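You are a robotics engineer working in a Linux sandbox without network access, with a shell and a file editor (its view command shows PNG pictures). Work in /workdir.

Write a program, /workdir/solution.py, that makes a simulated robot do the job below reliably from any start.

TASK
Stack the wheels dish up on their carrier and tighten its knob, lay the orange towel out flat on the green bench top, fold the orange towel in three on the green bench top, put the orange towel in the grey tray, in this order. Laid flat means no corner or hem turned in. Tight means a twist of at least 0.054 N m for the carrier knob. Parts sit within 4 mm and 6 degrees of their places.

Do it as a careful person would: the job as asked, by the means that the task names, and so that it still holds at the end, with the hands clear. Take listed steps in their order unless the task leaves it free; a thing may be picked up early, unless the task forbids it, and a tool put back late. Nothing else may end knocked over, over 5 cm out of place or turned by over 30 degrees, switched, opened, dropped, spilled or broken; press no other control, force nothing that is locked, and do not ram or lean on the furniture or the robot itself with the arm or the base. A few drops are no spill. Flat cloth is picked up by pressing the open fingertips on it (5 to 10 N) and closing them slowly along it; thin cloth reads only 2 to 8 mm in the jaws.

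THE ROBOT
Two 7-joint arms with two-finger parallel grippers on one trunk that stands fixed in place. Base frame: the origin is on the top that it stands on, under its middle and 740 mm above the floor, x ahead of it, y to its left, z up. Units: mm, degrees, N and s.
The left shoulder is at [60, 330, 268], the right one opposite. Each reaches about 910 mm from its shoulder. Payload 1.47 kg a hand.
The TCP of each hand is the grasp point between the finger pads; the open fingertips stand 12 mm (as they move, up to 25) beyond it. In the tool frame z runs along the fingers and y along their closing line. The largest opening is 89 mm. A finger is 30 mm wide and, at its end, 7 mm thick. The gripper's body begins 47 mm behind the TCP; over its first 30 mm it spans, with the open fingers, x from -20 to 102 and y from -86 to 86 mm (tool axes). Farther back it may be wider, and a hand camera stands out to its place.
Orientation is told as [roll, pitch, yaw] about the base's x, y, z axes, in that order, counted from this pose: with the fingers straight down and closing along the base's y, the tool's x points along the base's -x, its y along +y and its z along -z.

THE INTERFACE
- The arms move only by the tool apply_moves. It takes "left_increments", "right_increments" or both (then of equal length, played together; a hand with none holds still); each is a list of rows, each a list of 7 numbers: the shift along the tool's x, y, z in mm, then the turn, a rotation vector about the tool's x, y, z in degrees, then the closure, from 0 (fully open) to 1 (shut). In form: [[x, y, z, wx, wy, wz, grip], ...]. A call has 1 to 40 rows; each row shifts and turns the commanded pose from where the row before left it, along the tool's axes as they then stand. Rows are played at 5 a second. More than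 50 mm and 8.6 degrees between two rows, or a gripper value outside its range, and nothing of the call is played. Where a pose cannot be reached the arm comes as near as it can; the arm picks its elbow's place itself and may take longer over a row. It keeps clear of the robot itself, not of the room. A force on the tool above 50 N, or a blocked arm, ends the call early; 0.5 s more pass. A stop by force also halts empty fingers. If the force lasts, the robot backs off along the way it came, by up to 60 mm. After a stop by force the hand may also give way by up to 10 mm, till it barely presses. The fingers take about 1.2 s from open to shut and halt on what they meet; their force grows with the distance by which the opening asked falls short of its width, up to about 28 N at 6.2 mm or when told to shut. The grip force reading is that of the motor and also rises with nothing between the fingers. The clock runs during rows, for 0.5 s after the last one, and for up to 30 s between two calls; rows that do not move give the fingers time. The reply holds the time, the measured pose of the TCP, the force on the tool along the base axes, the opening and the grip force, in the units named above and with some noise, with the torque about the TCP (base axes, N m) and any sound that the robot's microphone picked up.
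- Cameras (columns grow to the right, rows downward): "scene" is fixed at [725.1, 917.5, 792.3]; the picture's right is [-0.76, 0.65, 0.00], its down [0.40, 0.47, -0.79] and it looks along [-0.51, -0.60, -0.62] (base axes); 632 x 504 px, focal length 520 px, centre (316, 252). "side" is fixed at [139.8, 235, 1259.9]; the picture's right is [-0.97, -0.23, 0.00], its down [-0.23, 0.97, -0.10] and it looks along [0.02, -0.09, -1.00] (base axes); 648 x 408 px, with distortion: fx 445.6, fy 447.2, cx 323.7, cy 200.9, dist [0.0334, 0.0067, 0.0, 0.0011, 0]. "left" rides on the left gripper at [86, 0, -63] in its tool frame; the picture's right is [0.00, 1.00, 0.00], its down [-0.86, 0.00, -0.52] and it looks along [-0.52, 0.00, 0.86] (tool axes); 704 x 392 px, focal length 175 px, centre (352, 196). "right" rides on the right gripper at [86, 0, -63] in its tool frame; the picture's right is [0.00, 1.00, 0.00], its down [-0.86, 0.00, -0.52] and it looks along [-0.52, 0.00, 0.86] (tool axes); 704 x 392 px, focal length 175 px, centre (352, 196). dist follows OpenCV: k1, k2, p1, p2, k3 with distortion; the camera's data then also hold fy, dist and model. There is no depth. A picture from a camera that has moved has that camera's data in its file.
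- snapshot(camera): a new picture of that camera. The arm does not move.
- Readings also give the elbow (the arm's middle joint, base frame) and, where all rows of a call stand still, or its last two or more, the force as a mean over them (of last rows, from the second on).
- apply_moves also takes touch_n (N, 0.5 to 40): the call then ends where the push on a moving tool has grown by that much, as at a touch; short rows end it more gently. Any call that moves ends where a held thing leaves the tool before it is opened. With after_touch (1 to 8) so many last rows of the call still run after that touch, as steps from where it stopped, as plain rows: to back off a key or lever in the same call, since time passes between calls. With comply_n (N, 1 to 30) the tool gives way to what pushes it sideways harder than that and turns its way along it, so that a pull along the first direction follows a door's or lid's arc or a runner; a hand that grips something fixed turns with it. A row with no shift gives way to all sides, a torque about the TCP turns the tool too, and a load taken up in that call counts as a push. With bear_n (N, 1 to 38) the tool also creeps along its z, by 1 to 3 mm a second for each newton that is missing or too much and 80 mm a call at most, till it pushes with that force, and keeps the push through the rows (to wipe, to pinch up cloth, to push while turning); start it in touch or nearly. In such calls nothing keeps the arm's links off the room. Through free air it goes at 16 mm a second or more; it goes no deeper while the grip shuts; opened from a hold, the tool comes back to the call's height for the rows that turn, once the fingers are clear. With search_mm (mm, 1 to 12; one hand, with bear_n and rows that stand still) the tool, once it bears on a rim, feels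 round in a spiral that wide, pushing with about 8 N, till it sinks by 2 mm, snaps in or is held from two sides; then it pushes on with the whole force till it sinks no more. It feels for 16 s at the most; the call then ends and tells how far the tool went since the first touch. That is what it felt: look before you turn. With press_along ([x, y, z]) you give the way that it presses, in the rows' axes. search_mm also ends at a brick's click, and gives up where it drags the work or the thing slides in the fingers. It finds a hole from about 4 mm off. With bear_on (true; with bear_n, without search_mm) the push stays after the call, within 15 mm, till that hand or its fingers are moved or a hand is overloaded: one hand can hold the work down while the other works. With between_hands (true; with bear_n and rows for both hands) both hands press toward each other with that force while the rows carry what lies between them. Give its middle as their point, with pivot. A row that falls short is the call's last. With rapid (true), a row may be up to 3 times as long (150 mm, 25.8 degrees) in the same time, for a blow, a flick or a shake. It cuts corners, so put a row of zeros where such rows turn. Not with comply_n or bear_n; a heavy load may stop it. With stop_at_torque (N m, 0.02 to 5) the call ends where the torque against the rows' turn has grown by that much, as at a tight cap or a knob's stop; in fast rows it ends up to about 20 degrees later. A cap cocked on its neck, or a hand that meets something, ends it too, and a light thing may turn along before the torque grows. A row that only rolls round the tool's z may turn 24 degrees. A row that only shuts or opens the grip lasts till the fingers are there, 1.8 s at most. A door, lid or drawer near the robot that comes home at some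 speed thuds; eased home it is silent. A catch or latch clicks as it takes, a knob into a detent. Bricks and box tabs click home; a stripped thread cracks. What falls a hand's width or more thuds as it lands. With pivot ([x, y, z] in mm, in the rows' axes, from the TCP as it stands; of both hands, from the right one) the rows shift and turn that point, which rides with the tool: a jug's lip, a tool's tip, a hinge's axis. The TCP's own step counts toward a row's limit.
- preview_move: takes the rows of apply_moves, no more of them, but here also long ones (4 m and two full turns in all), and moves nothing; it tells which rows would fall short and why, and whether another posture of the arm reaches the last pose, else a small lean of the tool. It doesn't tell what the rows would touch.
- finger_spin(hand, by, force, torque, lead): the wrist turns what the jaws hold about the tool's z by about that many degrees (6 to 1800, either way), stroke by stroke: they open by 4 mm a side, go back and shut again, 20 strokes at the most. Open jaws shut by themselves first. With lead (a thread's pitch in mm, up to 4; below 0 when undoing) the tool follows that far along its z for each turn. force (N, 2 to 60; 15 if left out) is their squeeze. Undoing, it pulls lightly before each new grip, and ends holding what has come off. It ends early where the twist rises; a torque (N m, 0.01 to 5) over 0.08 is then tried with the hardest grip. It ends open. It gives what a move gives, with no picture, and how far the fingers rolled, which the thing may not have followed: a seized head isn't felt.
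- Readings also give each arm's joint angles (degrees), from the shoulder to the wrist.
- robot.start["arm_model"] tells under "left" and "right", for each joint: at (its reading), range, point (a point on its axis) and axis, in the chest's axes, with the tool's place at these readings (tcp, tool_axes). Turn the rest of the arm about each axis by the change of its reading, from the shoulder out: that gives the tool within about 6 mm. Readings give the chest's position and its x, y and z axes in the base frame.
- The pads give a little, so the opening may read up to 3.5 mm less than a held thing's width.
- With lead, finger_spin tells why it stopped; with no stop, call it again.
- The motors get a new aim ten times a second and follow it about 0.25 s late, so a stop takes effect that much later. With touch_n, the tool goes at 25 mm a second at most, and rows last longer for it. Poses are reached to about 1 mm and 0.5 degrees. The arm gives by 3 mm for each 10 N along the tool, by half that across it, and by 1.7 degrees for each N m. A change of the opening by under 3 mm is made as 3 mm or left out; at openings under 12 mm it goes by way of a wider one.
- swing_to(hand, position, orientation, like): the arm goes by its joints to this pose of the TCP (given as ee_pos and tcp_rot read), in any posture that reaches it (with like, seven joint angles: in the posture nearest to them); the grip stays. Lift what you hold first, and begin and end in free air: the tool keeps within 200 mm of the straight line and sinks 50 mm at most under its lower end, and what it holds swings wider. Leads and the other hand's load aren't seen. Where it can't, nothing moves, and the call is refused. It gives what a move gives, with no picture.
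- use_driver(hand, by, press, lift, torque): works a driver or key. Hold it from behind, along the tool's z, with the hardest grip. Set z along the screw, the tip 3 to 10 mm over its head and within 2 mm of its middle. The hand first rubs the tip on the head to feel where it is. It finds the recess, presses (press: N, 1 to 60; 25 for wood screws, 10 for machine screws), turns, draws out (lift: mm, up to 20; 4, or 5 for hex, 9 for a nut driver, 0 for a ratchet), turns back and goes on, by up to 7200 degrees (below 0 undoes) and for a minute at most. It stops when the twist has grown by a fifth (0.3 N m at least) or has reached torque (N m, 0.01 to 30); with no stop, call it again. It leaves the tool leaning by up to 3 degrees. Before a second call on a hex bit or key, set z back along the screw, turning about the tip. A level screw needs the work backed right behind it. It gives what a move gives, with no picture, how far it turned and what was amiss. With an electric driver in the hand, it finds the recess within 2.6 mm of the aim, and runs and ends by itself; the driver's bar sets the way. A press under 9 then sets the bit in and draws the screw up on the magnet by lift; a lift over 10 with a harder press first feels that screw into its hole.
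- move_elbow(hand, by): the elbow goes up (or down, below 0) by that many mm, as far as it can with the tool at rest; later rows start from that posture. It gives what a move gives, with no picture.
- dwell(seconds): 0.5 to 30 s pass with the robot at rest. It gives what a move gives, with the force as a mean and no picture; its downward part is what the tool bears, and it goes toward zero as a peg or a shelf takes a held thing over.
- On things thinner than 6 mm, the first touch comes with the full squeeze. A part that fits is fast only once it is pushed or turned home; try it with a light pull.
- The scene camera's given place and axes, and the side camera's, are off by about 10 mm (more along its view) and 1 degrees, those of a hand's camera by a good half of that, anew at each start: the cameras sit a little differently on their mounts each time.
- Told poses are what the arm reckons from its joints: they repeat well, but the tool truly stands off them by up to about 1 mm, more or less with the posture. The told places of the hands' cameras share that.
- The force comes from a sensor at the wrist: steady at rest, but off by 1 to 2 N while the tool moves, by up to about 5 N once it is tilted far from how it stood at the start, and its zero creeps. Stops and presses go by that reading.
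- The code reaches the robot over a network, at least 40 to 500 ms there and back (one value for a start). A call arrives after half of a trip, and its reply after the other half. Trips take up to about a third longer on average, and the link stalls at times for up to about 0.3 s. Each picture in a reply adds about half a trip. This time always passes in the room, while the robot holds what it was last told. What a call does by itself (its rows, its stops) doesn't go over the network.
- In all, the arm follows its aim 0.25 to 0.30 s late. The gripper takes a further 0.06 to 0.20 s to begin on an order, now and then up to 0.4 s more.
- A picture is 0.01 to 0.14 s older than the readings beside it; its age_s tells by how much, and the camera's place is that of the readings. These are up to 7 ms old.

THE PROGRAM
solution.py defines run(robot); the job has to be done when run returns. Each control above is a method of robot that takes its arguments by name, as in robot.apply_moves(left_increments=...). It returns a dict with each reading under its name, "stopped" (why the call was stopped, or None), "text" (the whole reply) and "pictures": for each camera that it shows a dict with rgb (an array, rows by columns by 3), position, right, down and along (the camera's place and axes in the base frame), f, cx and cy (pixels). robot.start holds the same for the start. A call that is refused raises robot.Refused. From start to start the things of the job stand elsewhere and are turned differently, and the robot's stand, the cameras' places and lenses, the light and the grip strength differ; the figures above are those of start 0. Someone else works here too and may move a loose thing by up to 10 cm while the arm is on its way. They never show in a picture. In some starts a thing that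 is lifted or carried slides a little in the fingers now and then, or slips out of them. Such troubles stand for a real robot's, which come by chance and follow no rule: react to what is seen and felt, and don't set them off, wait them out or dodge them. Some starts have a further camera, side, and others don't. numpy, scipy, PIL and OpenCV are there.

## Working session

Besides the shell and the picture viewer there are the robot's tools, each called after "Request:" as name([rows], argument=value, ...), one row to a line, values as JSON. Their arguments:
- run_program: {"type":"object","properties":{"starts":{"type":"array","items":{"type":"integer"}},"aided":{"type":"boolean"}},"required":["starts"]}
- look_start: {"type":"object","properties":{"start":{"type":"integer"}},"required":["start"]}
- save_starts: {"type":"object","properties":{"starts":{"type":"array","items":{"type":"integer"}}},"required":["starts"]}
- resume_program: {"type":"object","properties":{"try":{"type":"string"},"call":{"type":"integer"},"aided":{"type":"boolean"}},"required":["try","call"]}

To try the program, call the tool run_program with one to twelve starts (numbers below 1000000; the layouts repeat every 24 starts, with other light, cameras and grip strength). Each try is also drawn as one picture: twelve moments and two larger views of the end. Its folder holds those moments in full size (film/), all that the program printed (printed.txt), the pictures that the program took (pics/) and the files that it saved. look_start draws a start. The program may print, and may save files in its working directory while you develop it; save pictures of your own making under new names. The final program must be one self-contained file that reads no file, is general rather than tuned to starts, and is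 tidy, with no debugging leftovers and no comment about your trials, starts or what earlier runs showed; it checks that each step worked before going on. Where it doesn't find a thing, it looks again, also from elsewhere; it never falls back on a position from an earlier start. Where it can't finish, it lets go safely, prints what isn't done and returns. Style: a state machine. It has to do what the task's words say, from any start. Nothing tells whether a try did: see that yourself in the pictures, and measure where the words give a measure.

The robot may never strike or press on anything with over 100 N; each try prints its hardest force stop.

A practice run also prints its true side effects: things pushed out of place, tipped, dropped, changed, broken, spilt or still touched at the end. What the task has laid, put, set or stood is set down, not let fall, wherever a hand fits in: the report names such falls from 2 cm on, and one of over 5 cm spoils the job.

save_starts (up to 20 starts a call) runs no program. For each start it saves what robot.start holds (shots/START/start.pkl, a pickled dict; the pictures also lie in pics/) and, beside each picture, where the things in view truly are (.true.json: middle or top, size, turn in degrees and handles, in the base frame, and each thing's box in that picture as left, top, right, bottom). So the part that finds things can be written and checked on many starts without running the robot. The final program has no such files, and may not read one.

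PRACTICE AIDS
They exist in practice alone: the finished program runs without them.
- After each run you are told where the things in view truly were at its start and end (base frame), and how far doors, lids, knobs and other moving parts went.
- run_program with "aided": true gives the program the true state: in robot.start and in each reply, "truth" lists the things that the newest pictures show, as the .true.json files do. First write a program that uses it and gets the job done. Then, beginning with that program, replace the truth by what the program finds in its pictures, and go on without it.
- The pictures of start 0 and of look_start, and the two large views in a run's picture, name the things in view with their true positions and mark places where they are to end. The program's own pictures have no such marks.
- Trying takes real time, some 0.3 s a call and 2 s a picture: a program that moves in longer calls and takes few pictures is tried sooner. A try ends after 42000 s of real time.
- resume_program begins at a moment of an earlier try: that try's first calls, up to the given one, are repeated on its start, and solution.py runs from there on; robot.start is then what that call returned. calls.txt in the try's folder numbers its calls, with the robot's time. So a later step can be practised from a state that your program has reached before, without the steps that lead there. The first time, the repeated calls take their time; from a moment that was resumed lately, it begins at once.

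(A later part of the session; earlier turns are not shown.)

```bash
cd /workdir && cat src/e_cloth.py
```

```text
# ---------------------------------------------------------------------------- handling cloth

TIP = (0.0, 0.0, tip_length(0.0))
PINCH_OPENING, PINCH_FORCE = 34.0, 6.5
GIVE = 0.3  # of the arm, in mm for each N
FIRM_PINCH = 1.8  # in the jaws; with less, they have only the tip of a bend, which slips out
SCOOP_TRIAL = (25.0, 65.0)  # how far a scooped end is drawn back and up, to see that it all comes along

# Where a hand pinches the cloth, and the bearing of the hem there, from the right hand to the left.
Hold = namedtuple("Hold", "point hem")

# A station is [x, y, z, bearing, span]: the middle between the fingertips that hold a hem, the
# bearing from the right hand to the left, and their distance, which is 0 for a single hand.


def pinch_options(hand, hold, floor, blocks, onward):
    """The best poses, with their scores, in which the fingers stand on the cloth and close across its hem.

    The hand is to have room there, above there, and after each of the `onward` shifts.
    """
    side, twist, tilt = (grid.ravel() for grid in np.meshgrid(
        (0.0, 180.0), np.arange(-60.0, 61.0, 15.0), np.arange(-30.0, 31.0, 7.5)))
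    ahead = azimuth(hand, hold.point)
    heading = ahead + wrap(hold.hem + 90.0 - 90.0 * SIDE[hand] + side + twist - ahead)
    edge = TIP + np.outer(np.sign(tilt), (9.0, 0.0, 0.0))
    poses = pose_holding(at_height(hold.point, floor), edge, heading, compass(heading) * tilt[:, None])
    rooms = Body(hand, np.stack([poses, raised(poses, 60.0), *(shifted(poses, by) for by in onward)]), PINCH_OPENING).room(blocks)
    scores = (np.minimum(rooms[:2].min(0) - 15.0, 0.0) + 10.0 * np.minimum(rooms[:2].min(0) - 3.0, 0.0)
              + 0.5 * np.minimum(rooms.min(0), 0.0) - 0.2 * np.abs(twist) - 0.4 * np.abs(tilt) - side / 45.0)
    best = np.argsort(-scores)[:30]
    return poses[best], scores[best]


def pinch_doubt(cell, point):
    """What speaks against a pinch here: the bench's edge, a rigid thing between the jaws, earlier misses."""
    straddled = PINCH_OPENING / 2 + 8.0 - min((block.gap(point) for block in cell.blocks()), default=math.inf)
    return 2.0 * max(18.0 - cell.bench.margin(point), 0.0) + 300.0 * (straddled > 0.0) + 15.0 * cell.misses_at(point) ** 2


def plan_clasp(cell, holds, onward=()):
    """The best clasp for these holds; its score is 0 at best."""
    options = {hand: pinch_options(hand, hold, cell.floor(hold.point), cell.blocks(), onward) for hand, hold in holds.items()}
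    doubt = sum(pinch_doubt(cell, hold.point) for hold in holds.values())
    if len(holds) == 1:
        (hand, (poses, scores)), = options.items()
        return Clasp(cell, holds, {hand: poses[0]}, scores[0] - doubt)
    (left, left_scores), (right, right_scores) = options["left"], options["right"]
    gaps = Body("left", left[:, None], PINCH_OPENING).gap_to(Body("right", right[None], PINCH_OPENING))
    scores = left_scores[:, None] + right_scores + 2.0 * np.minimum(gaps + 8.0, 0.0)
    row, column = np.unravel_index(scores.argmax(), scores.shape)
    return Clasp(cell, holds, {"left": left[row], "right": right[column]}, scores.max() - doubt)


def cheapest_chain(costs, options, start):
    """The index of one option for each step, so that their costs and the changes between them are least."""
    changes = 0.004 * length(options[:, None] - options) ** 2
    total, came_from = costs[0] + 0.004 * length(options - start) ** 2, []
    for cost in costs[1:]:
        sums = total[:, None] + changes
        came_from.append(sums.argmin(0))
        total = sums.min(0) + cost
    chain = [total.argmin()]
    for links in reversed(came_from):
        chain.append(links[chain[-1]])
    return chain[::-1]


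def closely_spaced(stations, step=45.0):
    """The stations after the first, with more between those that lie far apart."""
    stations = np.asarray(stations, float)
    counts = np.ceil(np.abs(np.diff(stations, axis=0) * [1, 1, 1, 3, 0.5]).max(1) / step + 1e-6).astype(int)
    return np.concatenate([resampled(stations[index:index + 2], count + 1)[1:] for index, count in enumerate(counts)])


class Clasp:
    """One hand or both holding a hem."""

    WRISTS = np.array([(twist, x, y) for twist in range(-75, 76, 25) for x in range(-48, 49, 12)
                       for y in range(-48, 49, 12) if math.hypot(x, y) < 55], float)
    UNTWISTED = WRISTS[WRISTS[:, 0] == 0.0]
    LEAST_SPAN = WRIST_SPAN[0]

    def __init__(self, cell, holds, poses, score=0.0):
        self.cell, self.arms, self.holds, self.poses, self.score = cell, cell.arms, holds, dict(poses), score
        self.wrists = self.WRISTS  # the twists and leans to choose from while carrying
        tips = np.array([point_on(poses[hand], TIP) for hand in HANDS if hand in poses])
        line = tips[0, :2] - tips[-1, :2]
        hem = bearing(line) if len(holds) == 2 else next(iter(holds.values())).hem
        self.station = np.array([*tips.mean(0), hem, length(line)])
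        self.to_hem = {hand: poses[hand][3] - hem - wrap(hold.hem - hem) for hand, hold in holds.items()}

    def plan(self, stations):
        """(score, path of each hand) through the stations, with the wrists turned aside no more than needed."""
        stations = closely_spaced([self.station, *stations])
        steps, twists, leans = np.arange(len(stations)), self.wrists[:, 0], self.wrists[:, 1:]
        unease = 0.05 * np.abs(twists) + (0.06 + 0.3 * (stations[:, 2:3] < 40.0)) * length(leans)
        poses, bodies, rooms, paths, scores = {}, {}, {}, {}, {}
        for hand in self.holds:
            tips = stations[:, :3] + np.pad(SIDE[hand] * stations[:, 4:] / 2 * compass(stations[:, 3]), ((0, 0), (0, 1)))
            poses[hand] = pose_holding(tips[:, None], TIP, stations[:, 3:4] + self.to_hem[hand] + twists, leans)
            bodies[hand] = Body(hand, poses[hand], PINCH_OPENING)
            rooms[hand] = np.minimum(bodies[hand].room(self.cell.blocks()), bodies[hand].span - self.LEAST_SPAN)
        for hand in (2 * list(self.holds))[:2 * len(self.holds) - 1]:
            room, start = rooms[hand], self.poses[hand][3:] - (self.station[3] + self.to_hem[hand], 0.0, 0.0)
            if OTHER[hand] in paths:
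                other = Body(OTHER[hand], paths[OTHER[hand]][:, None], PINCH_OPENING)
                room = np.minimum(room, bodies[hand].gap_to(other) + 10.0)
            chain = cheapest_chain(unease + np.maximum(12.0 - room, 0.0), self.wrists, start)
            paths[hand] = poses[hand][steps, chain]
            scores[hand] = min(room[steps, chain].min() - 8.0, 0.0) - unease[steps, chain].mean()
        return sum(scores.values()), paths

    def carry(self, stations, step=28.0):
        score, paths = self.plan(stations)
        print("DEV carry", round(score, 1), np.round(stations[-1]))
        if score < -70.0:
            raise Setback("there is no clear way for the towel")
        if len(paths) == 1:
            self.cell.make_way(*next(iter(paths.items())))
        stopped = self.arms.follow(paths, step=step)
        if stopped or any(length(self.arms.pose(hand) - path[-1]) > 22.0 for hand, path in paths.items()):
            raise Setback(stopped or "an arm fell short with the towel")
        self.station, self.poses = np.array(stations[-1], float), {hand: path[-1] for hand, path in paths.items()}

    def shift(self, *shifts, **how):
        """Move the hands alike, by each of the shifts from where they are."""
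        return self.arms.follow({hand: [shifted(self.arms.aim[hand], by) for by in shifts] for hand in self.holds}, **how)

    def is_holding(self):
        return all(self.arms.holds(hand) for hand in self.holds)

    def press(self, outline, opening, force):
        """Set the fingertips on the cloth; tell whether it still lay there."""
        cell, arms, misses = self.cell, self.arms, self.cell.missed_pinches
        cell.missed_pinches = misses + [hold.point for hold in self.holds.values()]  # until the hands have got there
        cell.go({hand: raised(pose, 60.0) for hand, pose in self.poses.items()}, opening=opening)
        hand = next(iter(self.holds))
        if not outline.is_still_in(cell.look(hand), self.holds[hand].point):
            return False
        arms.aim.update({hand: arms.pose(hand) for hand in self.holds})
        stopped = arms.follow({hand: [raised(pose, 24.0), pose] for hand, pose in self.poses.items()}, step=(18.0, 4.0))
        if stopped:
            raise Setback(stopped)
        self.bear_down(force)
        cell.missed_pinches = misses
        print("DEV pinch", [pose.round() for pose in self.poses.values()])
        return True

    def bear_down(self, force):
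        arms = self.arms
        for _ in range(5):
            lack = {hand: force - arms.force(hand)[2] for hand in self.holds}
            if max(map(abs, lack.values())) < 2.0:
                break
            arms.follow({hand: [raised(arms.aim[hand], -GIVE * lack[hand])] for hand in self.holds})

    def take(self, outline):
        """Press the open fingertips on the cloth and close them; tell whether every hand has it firmly."""
        if not self.press(outline, PINCH_OPENING, PINCH_FORCE):
            return False
        self.shift(*[(0.0, 0.0)] * 5, opening=[*np.linspace(PINCH_OPENING, 14.0, 4)[1:], 0.0, 0.0])
        print("DEV widths", [self.arms.width(hand) for hand in self.holds])
        misses = [hold.point for hand, hold in self.holds.items() if self.arms.width(hand) < FIRM_PINCH]
        if misses:
            self.cell.missed_pinches += misses
            self.let_go()
        return not misses

    def slide_range(self, way, most):
        """How far, up to `most`, the hands have room to slide this way."""
        runs = np.arange(0.0, most + 1.0, 5.0)
        shifts = np.pad(np.outer(runs, compass(way)), ((0, 0), (0, 4)))
        room = np.min([Body(hand, pose + shifts, 16.0).room(self.cell.blocks()) for hand, pose in self.poses.items()], axis=0)
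        return runs[np.logical_and.accumulate(room >= min(room[0], 3.0))].max()

    def slide(self, by):
        """Slide the fingertips along the bench, parting a little, and lift them off."""
        apart = 4.0 * compass(self.station[3])
        goals = {hand: [shifted(self.arms.aim[hand], by + SIDE[hand] * apart)] for hand in self.holds}
        self.arms.follow(goals, step=5.0, touch_n=20.0)
        self.shift((0.0, 0.0), (0.0, 0.0, 70.0), step=20.0)

    def shake(self):
        """Shake the hanging cloth to and fro, so that its folds and curls fly open, and let it come to rest."""
        ends = [self.slide_range(way, 70.0) * compass(way) for way in self.station[3] + np.array([90.0, -90.0])]
        stopped = self.shift(*ends * 6, *[(0.0, 0.0)] * 8, step=145.0, rapid=True)
        print("DEV shake", [round(length(end)) for end in ends], [self.arms.width(hand) for hand in self.holds])
        if stopped or not self.is_holding():
            raise Setback(stopped or "the towel slipped out")

    def stretch(self):
        """Part the hands until the hem between them is just taut."""
        arms, outward = self.arms, compass(self.station[3]) / 2
        arms.follow({hand: [shifted(arms.aim[hand], SIDE[hand] * outward * (TOWEL_LENGTH - self.station[4]))] for hand in HANDS},
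                    step=3.0, touch_n=2.0)
        self.poses = dict(arms.aim)
        self.station[4] = length(point_on(self.poses["left"], TIP) - point_on(self.poses["right"], TIP)) - 4.0

    def let_go(self):
        self.shift((0.0, 0.0), (0.0, 0.0), (0.0, 0.0, 70.0), opening=PINCH_OPENING, step=25.0)

    def remaining(self):
        """The clasp of those hands that still hold the cloth, as they stand now."""
        arms = self.arms
        poses = {hand: arms.aim[hand] for hand in self.holds if arms.holds(hand)}
        return Clasp(self.cell, {hand: Hold(pose[:2], pose[3] - self.to_hem[hand]) for hand, pose in poses.items()}, poses)


class Scoop(Clasp):
    """One hand taking all layers at the end of a folded strip: the inner finger pins them down, and the
    outer one sweeps in along the bench from beyond their edge."""

    WRISTS = Clasp.UNTWISTED
    LEAST_SPAN = WRIST_SPAN[0] + 65.0  # sweeping the end out again may bring the wrist that much nearer
    ALL_LAYERS = (5.2, 8.7)  # in the jaws; with more, a loop props them and the lower layers fall out
    SETTLING = (0.55, 1.0)  # by which the jaws close further once the layers hang; beyond that, one has slipped out

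    def __init__(self, cell, hand, edge, end, side, twist, opening):
        """`end` is the bearing from the strip to its `edge`; `side` tells which finger is the inner one."""
        self.hand, self.edge, self.side, self.opening, outward = hand, edge, side, opening, compass(end + twist)
        self.skew = 0.42 * twist - 3.0  # the strip lands askew: by its weave, and as a twisted scoop ends off its middle
        self.step_down = 2.8 if cell.floor(edge) else 4.0  # to the outer fingertip, which must not drag the tray
        beyond = edge + (4.0 + 15.0 * abs(compass(twist)[1])) * compass(end)
        pin = at_height(beyond - opening * outward, cell.floor(edge) + 3.0)
        self.gathered = (edge - pin[:2]) @ compass(end)
        heading = azimuth(hand, pin) + wrap(end + twist - 90.0 * side - azimuth(hand, pin))
        pose = pose_holding(pin, self.inner_tip(opening), heading, self.dip(opening) * outward)
        room = Body(hand, np.stack([pose, raised(pose, 60.0)]), opening).room(cell.blocks()).min()
        score = min(room - 15.0, 0.0) + 10.0 * min(room - 3.0, cell.bench.margin(beyond) - 18.0, 0.0)
        super().__init__(cell, {hand: Hold(edge, end)}, {hand: pose}, score - 15.0 * cell.misses_at(edge) ** 2)
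        self.station[:3] = pin

    def inner_tip(self, opening):
        return 0.0, self.side * opening / 2, tip_length(opening)

    def dip(self, opening):
        """The lean that keeps the outer fingertip on the bench while the inner one stands on the layers."""
        return min(math.degrees(self.step_down / (opening + 7.0)), 8.0)

    def sweep(self, openings, lean=(0.0, 0.0)):
        """Move the jaws through these openings with the inner fingertip at rest."""
        aim = self.arms.aim[self.hand]
        pin, outward = point_on(aim, self.inner_tip(max(self.arms.opening[self.hand], 7.0))), compass(aim[3] + 90.0 * self.side)
        poses = [pose_holding(pin, self.inner_tip(width), aim[3], lean + self.dip(width) * outward)
                 for width in np.maximum(openings, 7.0)]
        self.arms.move(self.hand, *poses, opening=openings)

    def is_holding(self):
        return self.arms.holds(self.hand) and self.ALL_LAYERS[0] < self.arms.width(self.hand) < self.ALL_LAYERS[1]

    def take(self, outline):
        """Scoop the end up and lift it a little; put it back unless all its layers come along."""
        if not self.press(outline, self.opening, 7.0):
            return False
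        self.sweep([*np.arange(self.opening - 4.0, 13.0, -4.0), 0.0, 0.0])
        shut = self.poses[self.hand] = self.arms.aim[self.hand]
        width = self.arms.width(self.hand)
        print("DEV scoop", self.arms.width(self.hand))
        if self.is_holding() and width > self.ALL_LAYERS[0] + self.SETTLING[0]:
            self.shift((*(-SCOOP_TRIAL[0] * compass(self.station[3])), SCOOP_TRIAL[1]), step=16.0)
            print("DEV scoop", self.arms.width(self.hand))
            if self.is_holding() and width - self.arms.width(self.hand) < self.SETTLING[1] and not self.left_a_layer():
                return True
        self.arms.move(self.hand, raised(shut, 2.0), step=16.0)
        self.let_go(self.opening + 8.0)
        return False

    def go_on_from_here(self):
        pose = self.poses[self.hand] = self.arms.aim[self.hand]
        self.station = np.array([*point_on(pose, TIP), pose[3] - self.to_hem[self.hand], 0.0])

    def left_a_layer(self):
        """Whether cloth still lies on the bench where the lifted end was."""
        view = self.cell.look(self.hand)
        places = self.edge + turned(level_grid((-14.0, -40.0), (-5.0, 41.0), 4.0, 0.0).reshape(-1, 3)[:, :2], self.station[3])
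        points = np.column_stack([places, np.full(len(places), self.cell.floor(self.edge))])
        print("DEV left", view.sample(view.towel_mask(), points, 0.0).mean().round(2), self.cell.robot.n)
        return view.sample(view.towel_mask(), points, 0.0).mean() > 0.8

    def let_go(self, opening=54.0, lean=(0.0, 0.0)):
        """Sweep the gathered end out flat again and lift the fingers off."""
        self.sweep([*np.arange(16.0, opening, 8.0), opening], lean)
        self.shift((0.0, 0.0, 70.0), step=25.0)


def lay_stations(centre, way, hem, span, hang, gathered=27.0, drag=24.0):
    """Stations that lay a hanging cloth down round the centre, the hands going the given way.

    So much of its length is `gathered` in the jaws, and by `drag` it is drawn along once it lies.
    """
    profile = np.array([(0.0, 1.08, drag + 36.0), (0.0, 1.01, drag + 30.0), (0.21, 0.9, drag), (0.36, 0.8, drag),
                        (0.6, 0.6, drag), (0.78, 0.42, drag), (0.93, 0.18, drag), (1.0, 0.06, 24.0), (1.0, 0.012, 0.0)])
    laid, hanging, still_to_drag = profile.T
    places = centre + np.outer(laid * (hang - gathered) - still_to_drag - hang / 2, compass(way))
    return np.column_stack([places, hanging * (hang - gathered), np.broadcast_to((hem, span), places.shape)])


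def over_the_edge(lay, way, brink):
    """The same lay, begun with the cloth's tail hung over the bench's edge, `brink` behind the tail's place.

    The edge strips open whatever is tucked under at the tail.
    """
    hang, end = lay[1, 2], lay[-1]
    profile = np.array([(-45.0, hang + 45.0), (-45.0, hang - 100.0), (60.0, hang - 130.0),
                        (0.55 * hang, 0.4 * hang), (0.85 * hang, 0.2 * hang)])
    places = end[:2] + np.outer(profile[:, 0] - hang - brink, compass(way))
    return np.vstack([np.column_stack([places, profile[:, 1], np.broadcast_to(end[3:], places.shape)]),
                      raised(lay[-2], 20.0), lay[-2:]])


def approach(clasp, start, goal, hang):
    """Stations that bring a hanging cloth from one station to above another, clear of tray and carrier.
    A single hand goes round its shoulder, at a distance that keeps the elbow off the wall."""
    stations = resampled([start, goal], 9)
    if len(clasp.holds) == 1:
        hand, = clasp.holds
        angle, reach = resampled([(azimuth(hand, end), length(end[:2] - SHOULDER[hand][:2])) for end in (start, goal)], 9).T
        stations[1:-1, :2] = (SHOULDER[hand][:2] + compass(angle) * np.maximum(reach, 330.0)[:, None])[1:-1]
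    near = [Block(station[:2], 0.0, 0.0, (station[4] / 2 + 45.0, 45.0), station[3]).gap(clasp.cell.carrier) < WHEEL_RADIUS
            for station in stations]
    stations[1:-1, 2] = hang + np.where(np.convolve(near, np.ones(5), "same")[1:-1] > 0, STACK_TOP, TRAY_HEIGHT)
    climb = stations[1, 2] - start[2]
    return [raised(start, climb / 2)] * int(climb > 20.0) + list(stations[1:-1:2])


def lay_sites(cell, hang, span):
    """(score, site): the best free place to lay the towel in each of several ranges of directions,
    clear of things and with its corners in easy reach."""
    pitch, sites = 5.0, []
    grid = level_grid((-50.0, -560.0), (600.0, 620.0), pitch, 0.0)[..., :2]
    clearance, around = cell.clearance(grid).astype(np.float32), level_grid((-210, -210), (211, 211), pitch, 0.0)
    for angle in np.arange(-65.0, 111.0, 5.0):
        shape = Block((0.0, 0.0), 0.0, 0.0, (hang / 2, span / 2), angle).gap(around) < pitch / 2
        free = cv2.erode(clearance, shape.astype(np.uint8), borderValue=-100.0)
        score = (0.6 * np.minimum(free, 50.0) + 2.5 * np.minimum(free, 18.0) - 0.0025 * wrap(angle, 180.0) ** 2
                 - 0.01 * length(grid - cell.towel) - 0.003 * np.maximum(np.abs(grid[..., 1]) - 270.0, 0.0) ** 2)
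        for hand, corner in zip(2 * HANDS, oblong_corners(Oblong(0.0, angle, hang, span), 15.0)):
            own, other, trunk, carrier = (length(grid + corner - place[:2]) for place in (
                SHOULDER[hand], SHOULDER[OTHER[hand]], np.zeros(2), cell.carrier))
            strains = (260.0 - own, own - 620.0, 240.0 - other, 170.0 - trunk, 150.0 - carrier)
            score -= 0.003 * sum(np.maximum(strain, 0.0) ** 2 for strain in strains)
        sites.append((score.max(), Oblong(grid.reshape(-1, 2)[score.argmax()], angle, hang, span)))
    return [max((pair for pair in sites if first <= pair[1].angle <= last), key=lambda pair: pair[0])
            for first, last in ((-65, -30), (-25, -10), (-5, 5), (10, 25), (30, 65), (70, 85), (90, 110))]
```

```bash
cd /workdir && python3 dev/seq.py 056_start57 330 999 200 a && sed -n '330,420p' runs/056_start57/calls.txt | cut -c1-150 | head -60
```

```text
48
330 693.7 s apply_moves
331 693.9 s snapshot
332 696.5 s apply_moves
333 697.4 s apply_moves
334 698.2 s apply_moves
335 710.5 s apply_moves
336 715.9 s apply_moves
337 718.4 s apply_moves
338 721.6 s apply_moves
339 723.5 s apply_moves
340 723.6 s snapshot
341 727.8 s apply_moves
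342 727.9 s snapshot
343 732.2 s apply_moves
344 732.3 s snapshot
345 735.0 s apply_moves
346 735.9 s apply_moves
347 736.8 s apply_moves
348 737.7 s apply_moves
349 738.5 s apply_moves
350 742.0 s apply_moves
351 742.9 s apply_moves
352 745.2 s apply_moves
353 746.6 s apply_moves
354 748.4 s apply_moves
355 748.6 s snapshot
356 751.1 s apply_moves
357 751.2 s snapshot
358 753.8 s apply_moves
359 754.7 s apply_moves
360 755.6 s apply_moves
361 756.5 s apply_moves
362 759.9 s apply_moves
363 760.8 s apply_moves
364 763.0 s apply_moves
365 764.2 s apply_moves
366 766.0 s apply_moves
367 766.1 s snapshot
368 768.6 s apply_moves
369 768.7 s snapshot
370 771.1 s apply_moves
371 771.9 s apply_moves
372 772.8 s apply_moves
373 773.7 s apply_moves
374 778.0 s apply_moves
375 778.9 s apply_moves
376 781.4 s apply_moves
377 782.7 s apply_moves
378 784.5 s apply_moves
379 784.7 s snapshot
380 787.1 s apply_moves
381 787.2 s snapshot
382 789.8 s apply_moves
383 790.7 s apply_moves
384 791.6 s apply_moves
385 792.5 s apply_moves
386 796.2 s apply_moves
387 797.1 s apply_moves
388 799.2 s apply_moves
389 800.6 s apply_moves
```

View /workdir/tmp/a.png

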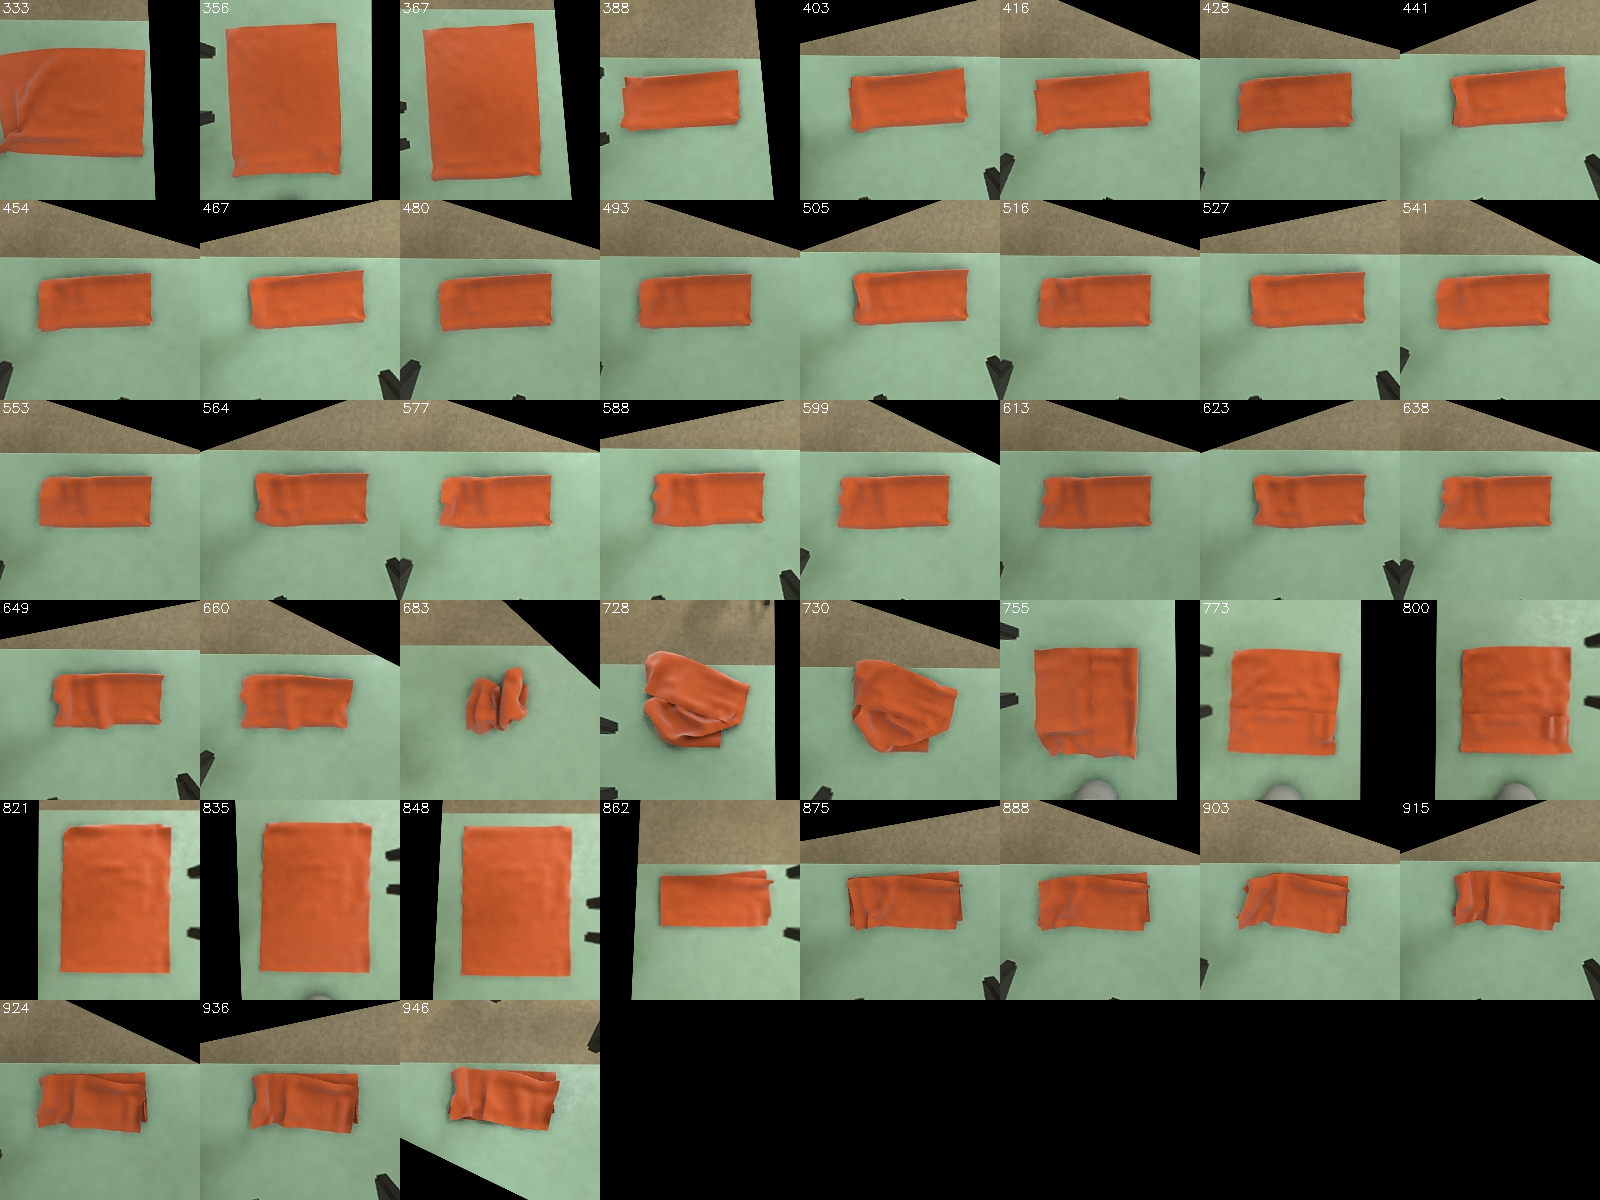

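```bash
cd /workdir && cat dev/logwrap.py dev/states.py && ls dev && cat dev/scoopstat.py
```

```text
import os as _os, json as _json, time as _time, builtins as _b
_t0=_time.time()
def print(*a,**k):
    with open('log.txt','a') as f: _b.print(*a,**k,file=f)
class _Logged:
    def __init__(s,r): s._r=r; s.start=r.start; s.Refused=r.Refused; s.truth=r.start.get('truth'); s.n=0; s._w('start',{},r.start)
    def _w(s,name,kw,r):
        if r.get('truth'): s.truth=r['truth']
        with open('calls.json','a') as f: f.write(_json.dumps(dict(n=s.n,name=name,kw=kw,wall=round(_time.time()-_t0,1),r={k:v for k,v in r.items() if k!='pictures'}),default=lambda o:o.tolist())+'\n')
    def __getattr__(s,name):
        fn=getattr(s._r,name)
        def call(**kw):
            s.n+=1; r=fn(**kw); s._w(name,kw,r); return r
        return call
_run=run
def run(robot):
    try: _run(_Logged(robot))
    except Exception:
        import traceback; print(traceback.format_exc()); raise

import pickle as _pk, enum as _enum
def _dump(o,seen):
    if isinstance(o,_enum.Enum): return ('E',type(o).__name__,o.name)
    if isinstance(o,tuple) and type(o).__name__=='Part': return ('G',o.name.upper())
    if isinstance(o,tuple): return ('T',type(o).__name__,[_dump(v,seen) for v in o])
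    if isinstance(o,list): return ('L',[_dump(v,seen) for v in o])
    if isinstance(o,dict): return ('D',type(o).__name__,[(_dump(k,seen),_dump(v,seen)) for k,v in o.items()])
    if type(o).__name__ in ('Cell','Arms') and seen: return ('R',type(o).__name__)
    if type(o).__name__ in ('HandEye','Bench','Outline','Clasp','Scoop'): return ('O',type(o).__name__,_fields(o))
    if isinstance(o,np.ndarray): return ('A',o.tolist())
    if isinstance(o,np.generic): return ('V',o.item())
    return ('V',o)
def _fields(o): return {k:_dump(v,True) for k,v in vars(o).items() if k not in('robot','reading','linkage')}
def _save_state(job,state,n,path='states.pkl'):
    with open(path,'ab') as f: _pk.dump(dict(n=n,state=state.name,cell=_fields(job.cell),arms=_fields(job.cell.arms),carrier=_fields(job.carrier),towel=_fields(job.towel)),f)
def _load(d,job):
    k=d[0]; G=globals()
    if k=='E': return G[d[1]][d[2]]
    if k=='G': return G[d[1]]
    if k=='T': v=[_load(x,job) for x in d[2]]; return tuple(v) if d[1]=='tuple' else G[d[1]](*v)
    if k=='L': return [_load(x,job) for x in d[1]]
    if k=='D': v={_load(a,job):_load(b,job) for a,b in d[2]}; return Counter(v) if d[1]=='Counter' else v
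    if k=='R': return job.cell if d[1]=='Cell' else job.cell.arms
    if k=='O': o=G[d[1]].__new__(G[d[1]]); _fill(o,d[2],job); return o
    if k=='A': return np.array(d[1])
    return d[1]
def _fill(o,fields,job):
    for k,v in fields.items(): setattr(o,k,_load(v,job))
def _restore(job,s):
    for o,k in((job.cell,'cell'),(job.cell.arms,'arms'),(job.carrier,'carrier'),(job.towel,'towel')): _fill(o,s[k],job)
    return State[s['state']]
_step=Job.step
def _saving_step(self,state):
    _save_state(self,state,self.robot.n); return _step(self,state)
Job.step=_saving_step
askew.py
at.py
base0.py
brief.py
build.sh
camerr.py
chain.py
chiral.py
corner.py
devlib.py
dry.py
dryall.sh
dryx.py
e1.py
e2.py
e3.py
e4.py
e5.py
ear.py
ed.py
endpics.py
fake.py
fakebot.py
falls.py
flats.py
fling_opt.py
folded.py
foldmove.py
fromstate.py
hangpics.py
held.py
jumps.py
knob.py
known.py
leans.py
leant.py
lifts.py
liftstat.py
logwrap.py
missstat.py
mont.py
mounts.json
ops.py
parts.py
pinch.py
plan.py
planview.py
recorner.py
reflat.py
repick.py
replay.py
resume.py
rooms.py
rs.py
scoops.py
scoopstat.py
seq.py
share.py
short.py
show.py
slips.py
sn.py
spin.py
states.py
story.py
stowlean.py
stowpics.py
stows.py
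stowseq.py
stowtab.py
stowways.py
stray.py
strays.py
tale.py
threads.py
tops.py
tops2.py
traypath.py
traypics.py
trays.py
tuck.py
turns.py
u0.py
u1.py
ub.sh
ul.sh
upics.py
vis.py
wallfit.py
walls.py
x10.py
x11.py
x12.py
x13.py
x14.py
x15.py
x16.py
x6.py
x7.py
x8.py
x9.py
xb.sh
xv.sh
zoom.py
"""scoopstat.py RUN...: outcome by variant"""
import sys,re,glob,collections
T=collections.defaultdict(list)
for run in sorted(sum((glob.glob('/workdir/runs/%s*'%r) for r in sys.argv[1:]),[])):
    try: L=open(run+'/log.txt').read().split('\n')
    except OSError: continue
    k=0;out=[]
    for i,l in enumerate(L):
        if l.startswith('DEV FOLD_TOWEL'): k=0; out.append('|')
        if l.startswith('DEV SCOOP_TOWEL'):
            blk=[]
            for x in L[i+1:]:
                if re.match(r'DEV [A-Z_]+ \d+ ',x): nxt=x.split()[1]; break
                blk.append(x)
            w=[x.split()[2] for x in blk if x.startswith('DEV scoop')]
            sh=[x for x in L[:i] if x.startswith('DEV shape')][-1]; sh=re.findall(r'\d+',sh)[:2]
            if w: T[k%5].append('>'.join(w)+'*'*(nxt=='STOW_TOWEL')); out.append(sh[0]+'x'+sh[1]+':'+T[k%5][-1])
            k+=1
    if len(out)>2: print(run[-12:].replace('start',''),' '.join(out))
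for k,v in sorted(T.items()): print(k,sum('*' in x for x in v),'/',len(v),' '.join(sorted(v,key=lambda x:float(x.split('>')[0].strip('*')))))
```

```bash
cd /workdir && cat src/c_cell.py
```

```text
# ------------------------------------------------------------------------- what is on the bench

HEADINGS = np.arange(-150.0, 151.0, 7.5)  # counted from the direction in which the arm points
MID_BENCH = np.array([340.0, 0.0])
SLOPES_IN_VIEW = (-0.92, 0.26)  # of a hand camera's rays, toward its side
PARKED, ASIDE = 46.0, 70.0  # how far an arm turns outward to wait, and to make way for the other


def upright_over(hand, point, z, roll=0.0):
    return np.array([point[0], point[1], z, azimuth(hand, point) + roll, 0.0, 0.0])


def parked(hand):
    return upright_over(hand, SHOULDER[hand][:2] + 430.0 * compass(PARKED * SIDE[hand]), 240.0)


def aside(hand):
    return upright_over(hand, SHOULDER[hand][:2] + 465.0 * compass(ASIDE * SIDE[hand]), 240.0)


def waiting_angles(turn, first_joint):
    """The joint angles of an arm that waits turned so far outward, with its first joint at this angle."""
    return np.array([first_joint, 0.0, -turn - first_joint, 117.0, 0.0, 63.0, 0.0])


def far_apart(places):
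    """The places, without those that lie within a wheel's width of an earlier one."""
    kept = []
    for place in places:
        kept += [place] * all(length(place - other) > 2 * HUB_RADIUS for other in kept)
    return kept


class Cell:
    """What is known of the things on the bench, and the means to look at them again."""

    def __init__(self, robot):
        self.robot, self.arms, self.hand_eye = robot, Arms(robot), HandEye()
        self.bench = self.carrier = self.knob = self.tray = self.towel = None
        self.wheels, self.strays, self.missed_pinches, self.stacked, self.surveys = [], [], [], 0, 0

    def look(self, hand):
        return View(self.robot.snapshot(camera=hand)["pictures"][hand], self.hand_eye.mount[hand])

    def blocks(self, but=None):
        """The rigid things as obstacles, but for the one at the given place."""
        blocks = [Block(wheel, WHEEL_RADIUS, WHEEL_HEIGHT) for wheel in self.wheels]
        if self.knob is not None:
            blocks.append(Block(self.knob, KNOB_RADIUS, KNOB_HEIGHT))
        if self.carrier is not None:
            blocks += [Block(self.carrier, FOOT_RADIUS, FOOT_HEIGHT),
                       Block(self.carrier, WHEEL_RADIUS, hub_level(self.stacked)),
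                       Block(self.carrier, KNOB_RADIUS, STACK_TOP + KNOB_HEIGHT)]
        if self.tray is not None:
            blocks += tray_walls(self.tray)
        return [block for block in blocks if but is None or length(block.centre - but) > 1.0]

    def gap(self, points):
        """How far the points lie from all that stands on the bench."""
        blocks = self.blocks() + TRUNK + PEDESTALS + ([] if self.tray is None else [tray_outline(self.tray)])
        return np.minimum.reduce([block.gap(points) for block in blocks])

    def clearance(self, points):
        """How far the points lie from the bench's edge and from all that stands on it."""
        return np.minimum(self.gap(points), self.bench.margin(points))

    def floor(self, point):
        return TRAY_FLOOR if self.tray is not None and tray_outline(self.tray).gap(point) < 0.0 else 0.0

    def misses_at(self, point):
        return sum(length(point - miss) < 12.0 for miss in self.missed_pinches)

    def is_waiting(self, hand):
        return min(length(self.arms.aim[hand] - pose) for pose in (parked(hand), aside(hand))) < 10.0

    def go(self, goals, **how):
        """Bring the hands to their goals, by way of their waiting places if they hinder each other."""
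        self.unwind(goals)
        try:
            self.go_straight(goals, **how)
        except NoWay:
            self.park(load=how.get("load", 0.0))
            self.go_straight(goals, **how)

    def go_straight(self, goals, **how):
        """A hand without a goal goes to wait at the side, and goes first if the other comes near its shoulder."""
        idle = {hand: parked(hand) for hand in HANDS if hand not in goals and not self.is_waiting(hand)}
        for hand, goal in goals.items():
            if OTHER[hand] not in goals and length(goal[:2] - SHOULDER[OTHER[hand]][:2]) < 300.0:
                self.arms.travel(idle, self.blocks(), **how)
                self.make_way(hand, goal[None])
                idle = {}
        self.arms.travel({**idle, **goals}, self.blocks(), **how)

    def park(self, **how):
        self.arms.travel({hand: parked(hand) for hand in HANDS if not self.is_waiting(hand)}, self.blocks(), **how)

    def unwind(self, hands):
        """Bring back to its plain posture an arm that has wound up about its upper link."""
        arms = self.arms
        wound = [hand for hand in hands if abs(arms.joints(hand)[2]) > (45.0 if self.is_waiting(hand) else WOUND_UP)]
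        if wound and not any(map(arms.holds, HANDS)):
            self.park()
            for hand in wound:
                print("DEV unwind", hand, round(arms.joints(hand)[2]))
                arms.swing(hand, parked(hand), waiting_angles(PARKED, -PARKED))

    def make_way(self, hand, poses):
        """Turn the housing on the waiting arm's shoulder away if this hand comes close to it at these poses."""
        arms, waiting = self.arms, OTHER[hand]
        margins = np.minimum(Body(hand, poses, arms.width(hand)).gap_to(arms.body(waiting)) - 35.0,
                             length(poses[:, :2] - SHOULDER[waiting][:2]) - 250.0)
        toward = SIDE[waiting] * azimuth(waiting, poses[margins.argmin()])
        first_joint = -90.0 - toward + (95.0 if toward > -30.0 else -95.0)
        if margins.min() < 0.0 and self.is_waiting(waiting) and abs(arms.joints(waiting)[0] - first_joint) > 25.0:
            print("DEV make way", waiting, round(first_joint))
            arms.swing(waiting, aside(waiting), waiting_angles(ASIDE, first_joint))

    def free_hands(self):
        """Set down whatever the hands hold, open them and draw them up clear of the things."""
        arms = self.arms
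        arms.rest(1.0)
        lowered = {hand: [raised(arms.aim[hand], min(30.0 - arms.aim[hand][2], 0.0))] for hand in HANDS if arms.holds(hand)}
        if lowered:
            arms.follow(lowered, step=5.0, touch_n=5.0)
        for hand in HANDS:
            aim = arms.aim[hand]
            arms.move(hand, aim, raised(aim, np.clip(175.0 - aim[2], 0.0, 70.0)),
                      opening=min(arms.width(hand) + 24.0, OPEN), step=20.0)

    def look_down_on(self, points, z, ahead=0.0, hands=HANDS):
        """Get the points into one picture, with their middle about `ahead` of the TCP on the camera's side."""
        middle, options = np.mean(points, axis=0), []
        for hand in hands:
            poses = np.array([upright_over(hand, within_reach(hand, middle + shift, 300.0, 640.0), z, roll)
                              for shift in level_grid((-120, -120), (161, 121), 40.0, 0.0).reshape(-1, 3)[:, :2]
                              for roll in HEADINGS])
            side, present = compass(poses[:, 3]), self.arms.aim[hand]
            slopes = (((points - poses[:, None, :2]) * side[:, None]).sum(-1) - CAMERA[0]) / (z - CAMERA[2])
            score = (np.minimum(Body(hand, poses, self.arms.width(hand)).room(self.blocks()), 20.0)
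                     - 80.0 * np.abs(slopes - np.clip(slopes, *SLOPES_IN_VIEW)).max(1)
                     - 0.06 * length(poses[:, :2] + ahead * side - middle)
                     - 0.02 * np.abs(poses[:, 3] - present[3]) - 0.003 * length(poses[:, :2] - present[:2])
                     - 10.0 * (length(poses[:, :2] - SHOULDER[OTHER[hand]][:2]) < 250.0))
            options.append((score.max(), hand, poses[score.argmax()]))
        _, hand, pose = max(options, key=lambda option: option[0])
        self.go({hand: pose})
        return self.look(hand)

    def survey(self):
        """Look over the whole bench, each time from other places."""
        ahead, roll = [(365.0, 0.0), (330.0, 90.0), (430.0, -45.0)][self.surveys % 3]
        self.surveys += 1
        pictures = []
        for middle in (165.0, -165.0):
            self.go({hand: np.array([ahead, middle + 285.0 * SIDE[hand], 320.0, roll * SIDE[hand], 0.0, 0.0])
                     for hand in HANDS}, opening=OPEN)
            pictures += [(hand, self.look(hand).picture) for hand in HANDS]
        self.take_stock(pictures)
        for hand in reversed(HANDS):
            if self.wheels and not self.hand_eye.is_known(hand):
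                self.calibrate(hand)
                self.take_stock(pictures)

    def take_stock(self, pictures):
        views = [View(picture, self.hand_eye.mount[hand]) for hand, picture in pictures]
        bench = Bench(views)
        if self.bench is None or bench.area > 0.97 * self.bench.area:
            self.bench = bench

        def best_first(finder):
            found = [(fit, view) for view in views for fit in finder(view, self.bench)]
            found.sort(key=lambda pair: length(pair[0].centre - pair[1].position[:2]) - 400.0 * pair[0].share)
            return [fit for fit, _ in found]

        self.carrier = next((fit.centre for fit in best_first(find_carriers)), None)
        self.knob = next((fit.centre for fit in best_first(find_knobs)), None)
        self.towel = next((fit.centre for fit in best_first(find_towels)), None)
        self.tray = next(iter(best_first(find_trays)), self.tray)
        self.wheels = far_apart(fit.centre for fit in best_first(self.loose_hubs))
        self.strays = far_apart(place for view in views for place, _ in self.stray_patches(view))

    def loose_hubs(self, view, bench):
        """Fits of the wheels that lie level on the bench."""
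        fits = find_hubs(view, bench)
        if self.carrier is None:
            return fits
        top = view.on_plane(view.project(at_height(self.carrier, hub_level(self.stacked))), HUB_HEIGHT)
        return [fit for fit in fits if length(fit.centre - top) > 35.0 and length(fit.centre - self.carrier) > FOOT_RADIUS + 18.0]

    def stray_patches(self, view):
        """(place, pixels) of the yellow patches that belong neither to a level wheel nor to the top of the stack."""
        hubs = [(wheel, HUB_HEIGHT) for wheel in self.wheels]
        hubs += [(self.carrier, hub_level(self.stacked))] * (self.stacked > 0 and self.carrier is not None)
        patches = [(view.on_plane(patch.mean(0), STRAY_LEVEL), patch) for patch in blobs(view.hub_mask(), 12)
                   if all(length(view.on_plane(patch.mean(0), z) - hub) > HUB_RADIUS for hub, z in hubs)]
        return [(place, patch) for place, patch in patches if self.bench.margin(place) > 0.0 and view.is_above(place)]

    def look_round(self, hand, place):
        """Views of the place from several sides."""
        over = within_reach(hand, np.maximum(place, (290.0, -np.inf)), 330.0, 620.0)
        for z, roll in ((250.0, 0.0), (165.0, 110.0), (165.0, 0.0), (165.0, -110.0)):
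            self.go({hand: upright_over(hand, over, z, roll)})
            yield self.look(hand)

    def calibrate(self, hand):
        """Learn how the hand's camera sits from the wheels, and from the carrier's foot if they are too far off."""
        for view in self.look_round(hand, min(self.wheels, key=lambda wheel: length(wheel - (380.0, 130.0 * SIDE[hand])))):
            self.hand_eye.learn(hand, view, self.loose_hubs(view, self.bench))
        if self.carrier is not None and not self.hand_eye.is_known(hand):
            for view in self.look_round(hand, self.carrier):
                self.hand_eye.learn(hand, view, find_carriers(view, self.bench)[:1], FOOT_HEIGHT / 2)

    def see_stray(self, near):
        """The middle and the axes of a wheel that does not lie level on the bench, or None if there is none."""
        sightings = []
        for view in self.look_round("left" if near[1] > 0.0 else "right", near):
            patches = [patch for place, patch in self.stray_patches(view) if length(place - near) < 2 * WHEEL_RADIUS]
            patches = [patch for patch in patches if len(patch) > max(60, len(patches[0]) / 3)]  # not its image in the rod
            sightings += [(view, np.concatenate(patches))] if patches else []
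        if len(sightings) < 2:
            return None
        misfit, middle, axes = fit_stray(sightings, near)
        print("DEV stray", len(sightings), round(misfit, 2), middle.round(1), axes[:, 2].round(2))
        return (middle, axes) if misfit < 2.0 and length(middle[:2] - self.carrier) > 12.0 else None

    def see_wheel(self, hand, near):
        """Where the wheel that was last seen at `near` lies now, and by how many quarter turns it has toppled."""
        view = self.look(hand)
        self.hand_eye.learn(hand, view, self.loose_hubs(view, self.bench))
        view = View(view.picture, self.hand_eye.mount[hand])
        self.wheels = [wheel for wheel in self.wheels if length(wheel - near) > 1.0]
        fresh = [fit.centre for fit in self.loose_hubs(view, self.bench) if length(fit.centre - near) < 150.0
                 and all(length(fit.centre - wheel) > WHEEL_RADIUS for wheel in self.wheels)]
        if not fresh:
            raise Setback("the wheel is not where it was")
        self.wheels.append(min(fresh, key=lambda place: length(place - near)))
        return self.wheels[-1], wheel_topple(view, self.wheels[-1])

    def see_knob(self, hand, near):
        view = self.look(hand)
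        self.knob = min((fit.centre for fit in find_knobs(view, self.bench)),
                        key=lambda place: length(place - near), default=None)
        if self.knob is None:
            raise Setback("the knob is not where it was")
        quarters = knob_topple(view, self.knob)
        if quarters == 2:
            self.knob = fit_knob(view, self.knob, -KNOB_NECK).centre
        return self.knob, quarters

    def forget(self, place):
        """Take the loose part at this place off the plan of the bench."""
        self.wheels = [wheel for wheel in self.wheels if length(wheel - place) > 1.0]
        if self.knob is not None and length(self.knob - place) < 1.0:
            self.knob = None

    def look_at_tray(self):
        """Look down on the tray and note where it stands now; returns the view."""
        if self.tray is None:
            raise Setback("the tray is not in view")
        view = self.look_down_on(oblong_corners(Oblong(*self.tray[:2], TRAY_LENGTH, TRAY_WIDTH), -40.0), 260.0)
        fits = find_trays(view, self.bench)
        if not fits:
            raise Setback("the tray is not where it was")
        self.tray = fits[0]
        return view

    def notice_moves(self, view):
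        """Follow the tray and the carrier where the view shows them well away from where they stood."""
        for fit in find_trays(view, self.bench):
            if self.tray is None or (view.is_above(fit.centre)
                                     and 42.0 - 30.0 * fit.share < length(fit.centre - self.tray.centre) < 130.0):
                print("DEV tray moved", self.tray, fit)
                self.tray = fit
        places = [fit.centre for fit in find_carriers(view, self.bench) if view.is_above(fit.centre)]
        nearest = min(places, key=lambda place: length(place - self.carrier), default=self.carrier)
        if 15.0 < length(nearest - self.carrier) < 130.0:
            print("DEV carrier moved", self.carrier, nearest)
            self.carrier = nearest

    def see_carrier(self, view):
        """Note where the carrier stands now; tell whether it is in the view."""
        fits = [fit_foot(view, self.carrier)]
        if not is_foot(view, fits[0], 0.45):
            fits = find_carriers(view, self.bench)
        if fits:
            self.carrier = min(fits, key=lambda fit: length(fit.centre - self.carrier)).centre
        return bool(fits)
```

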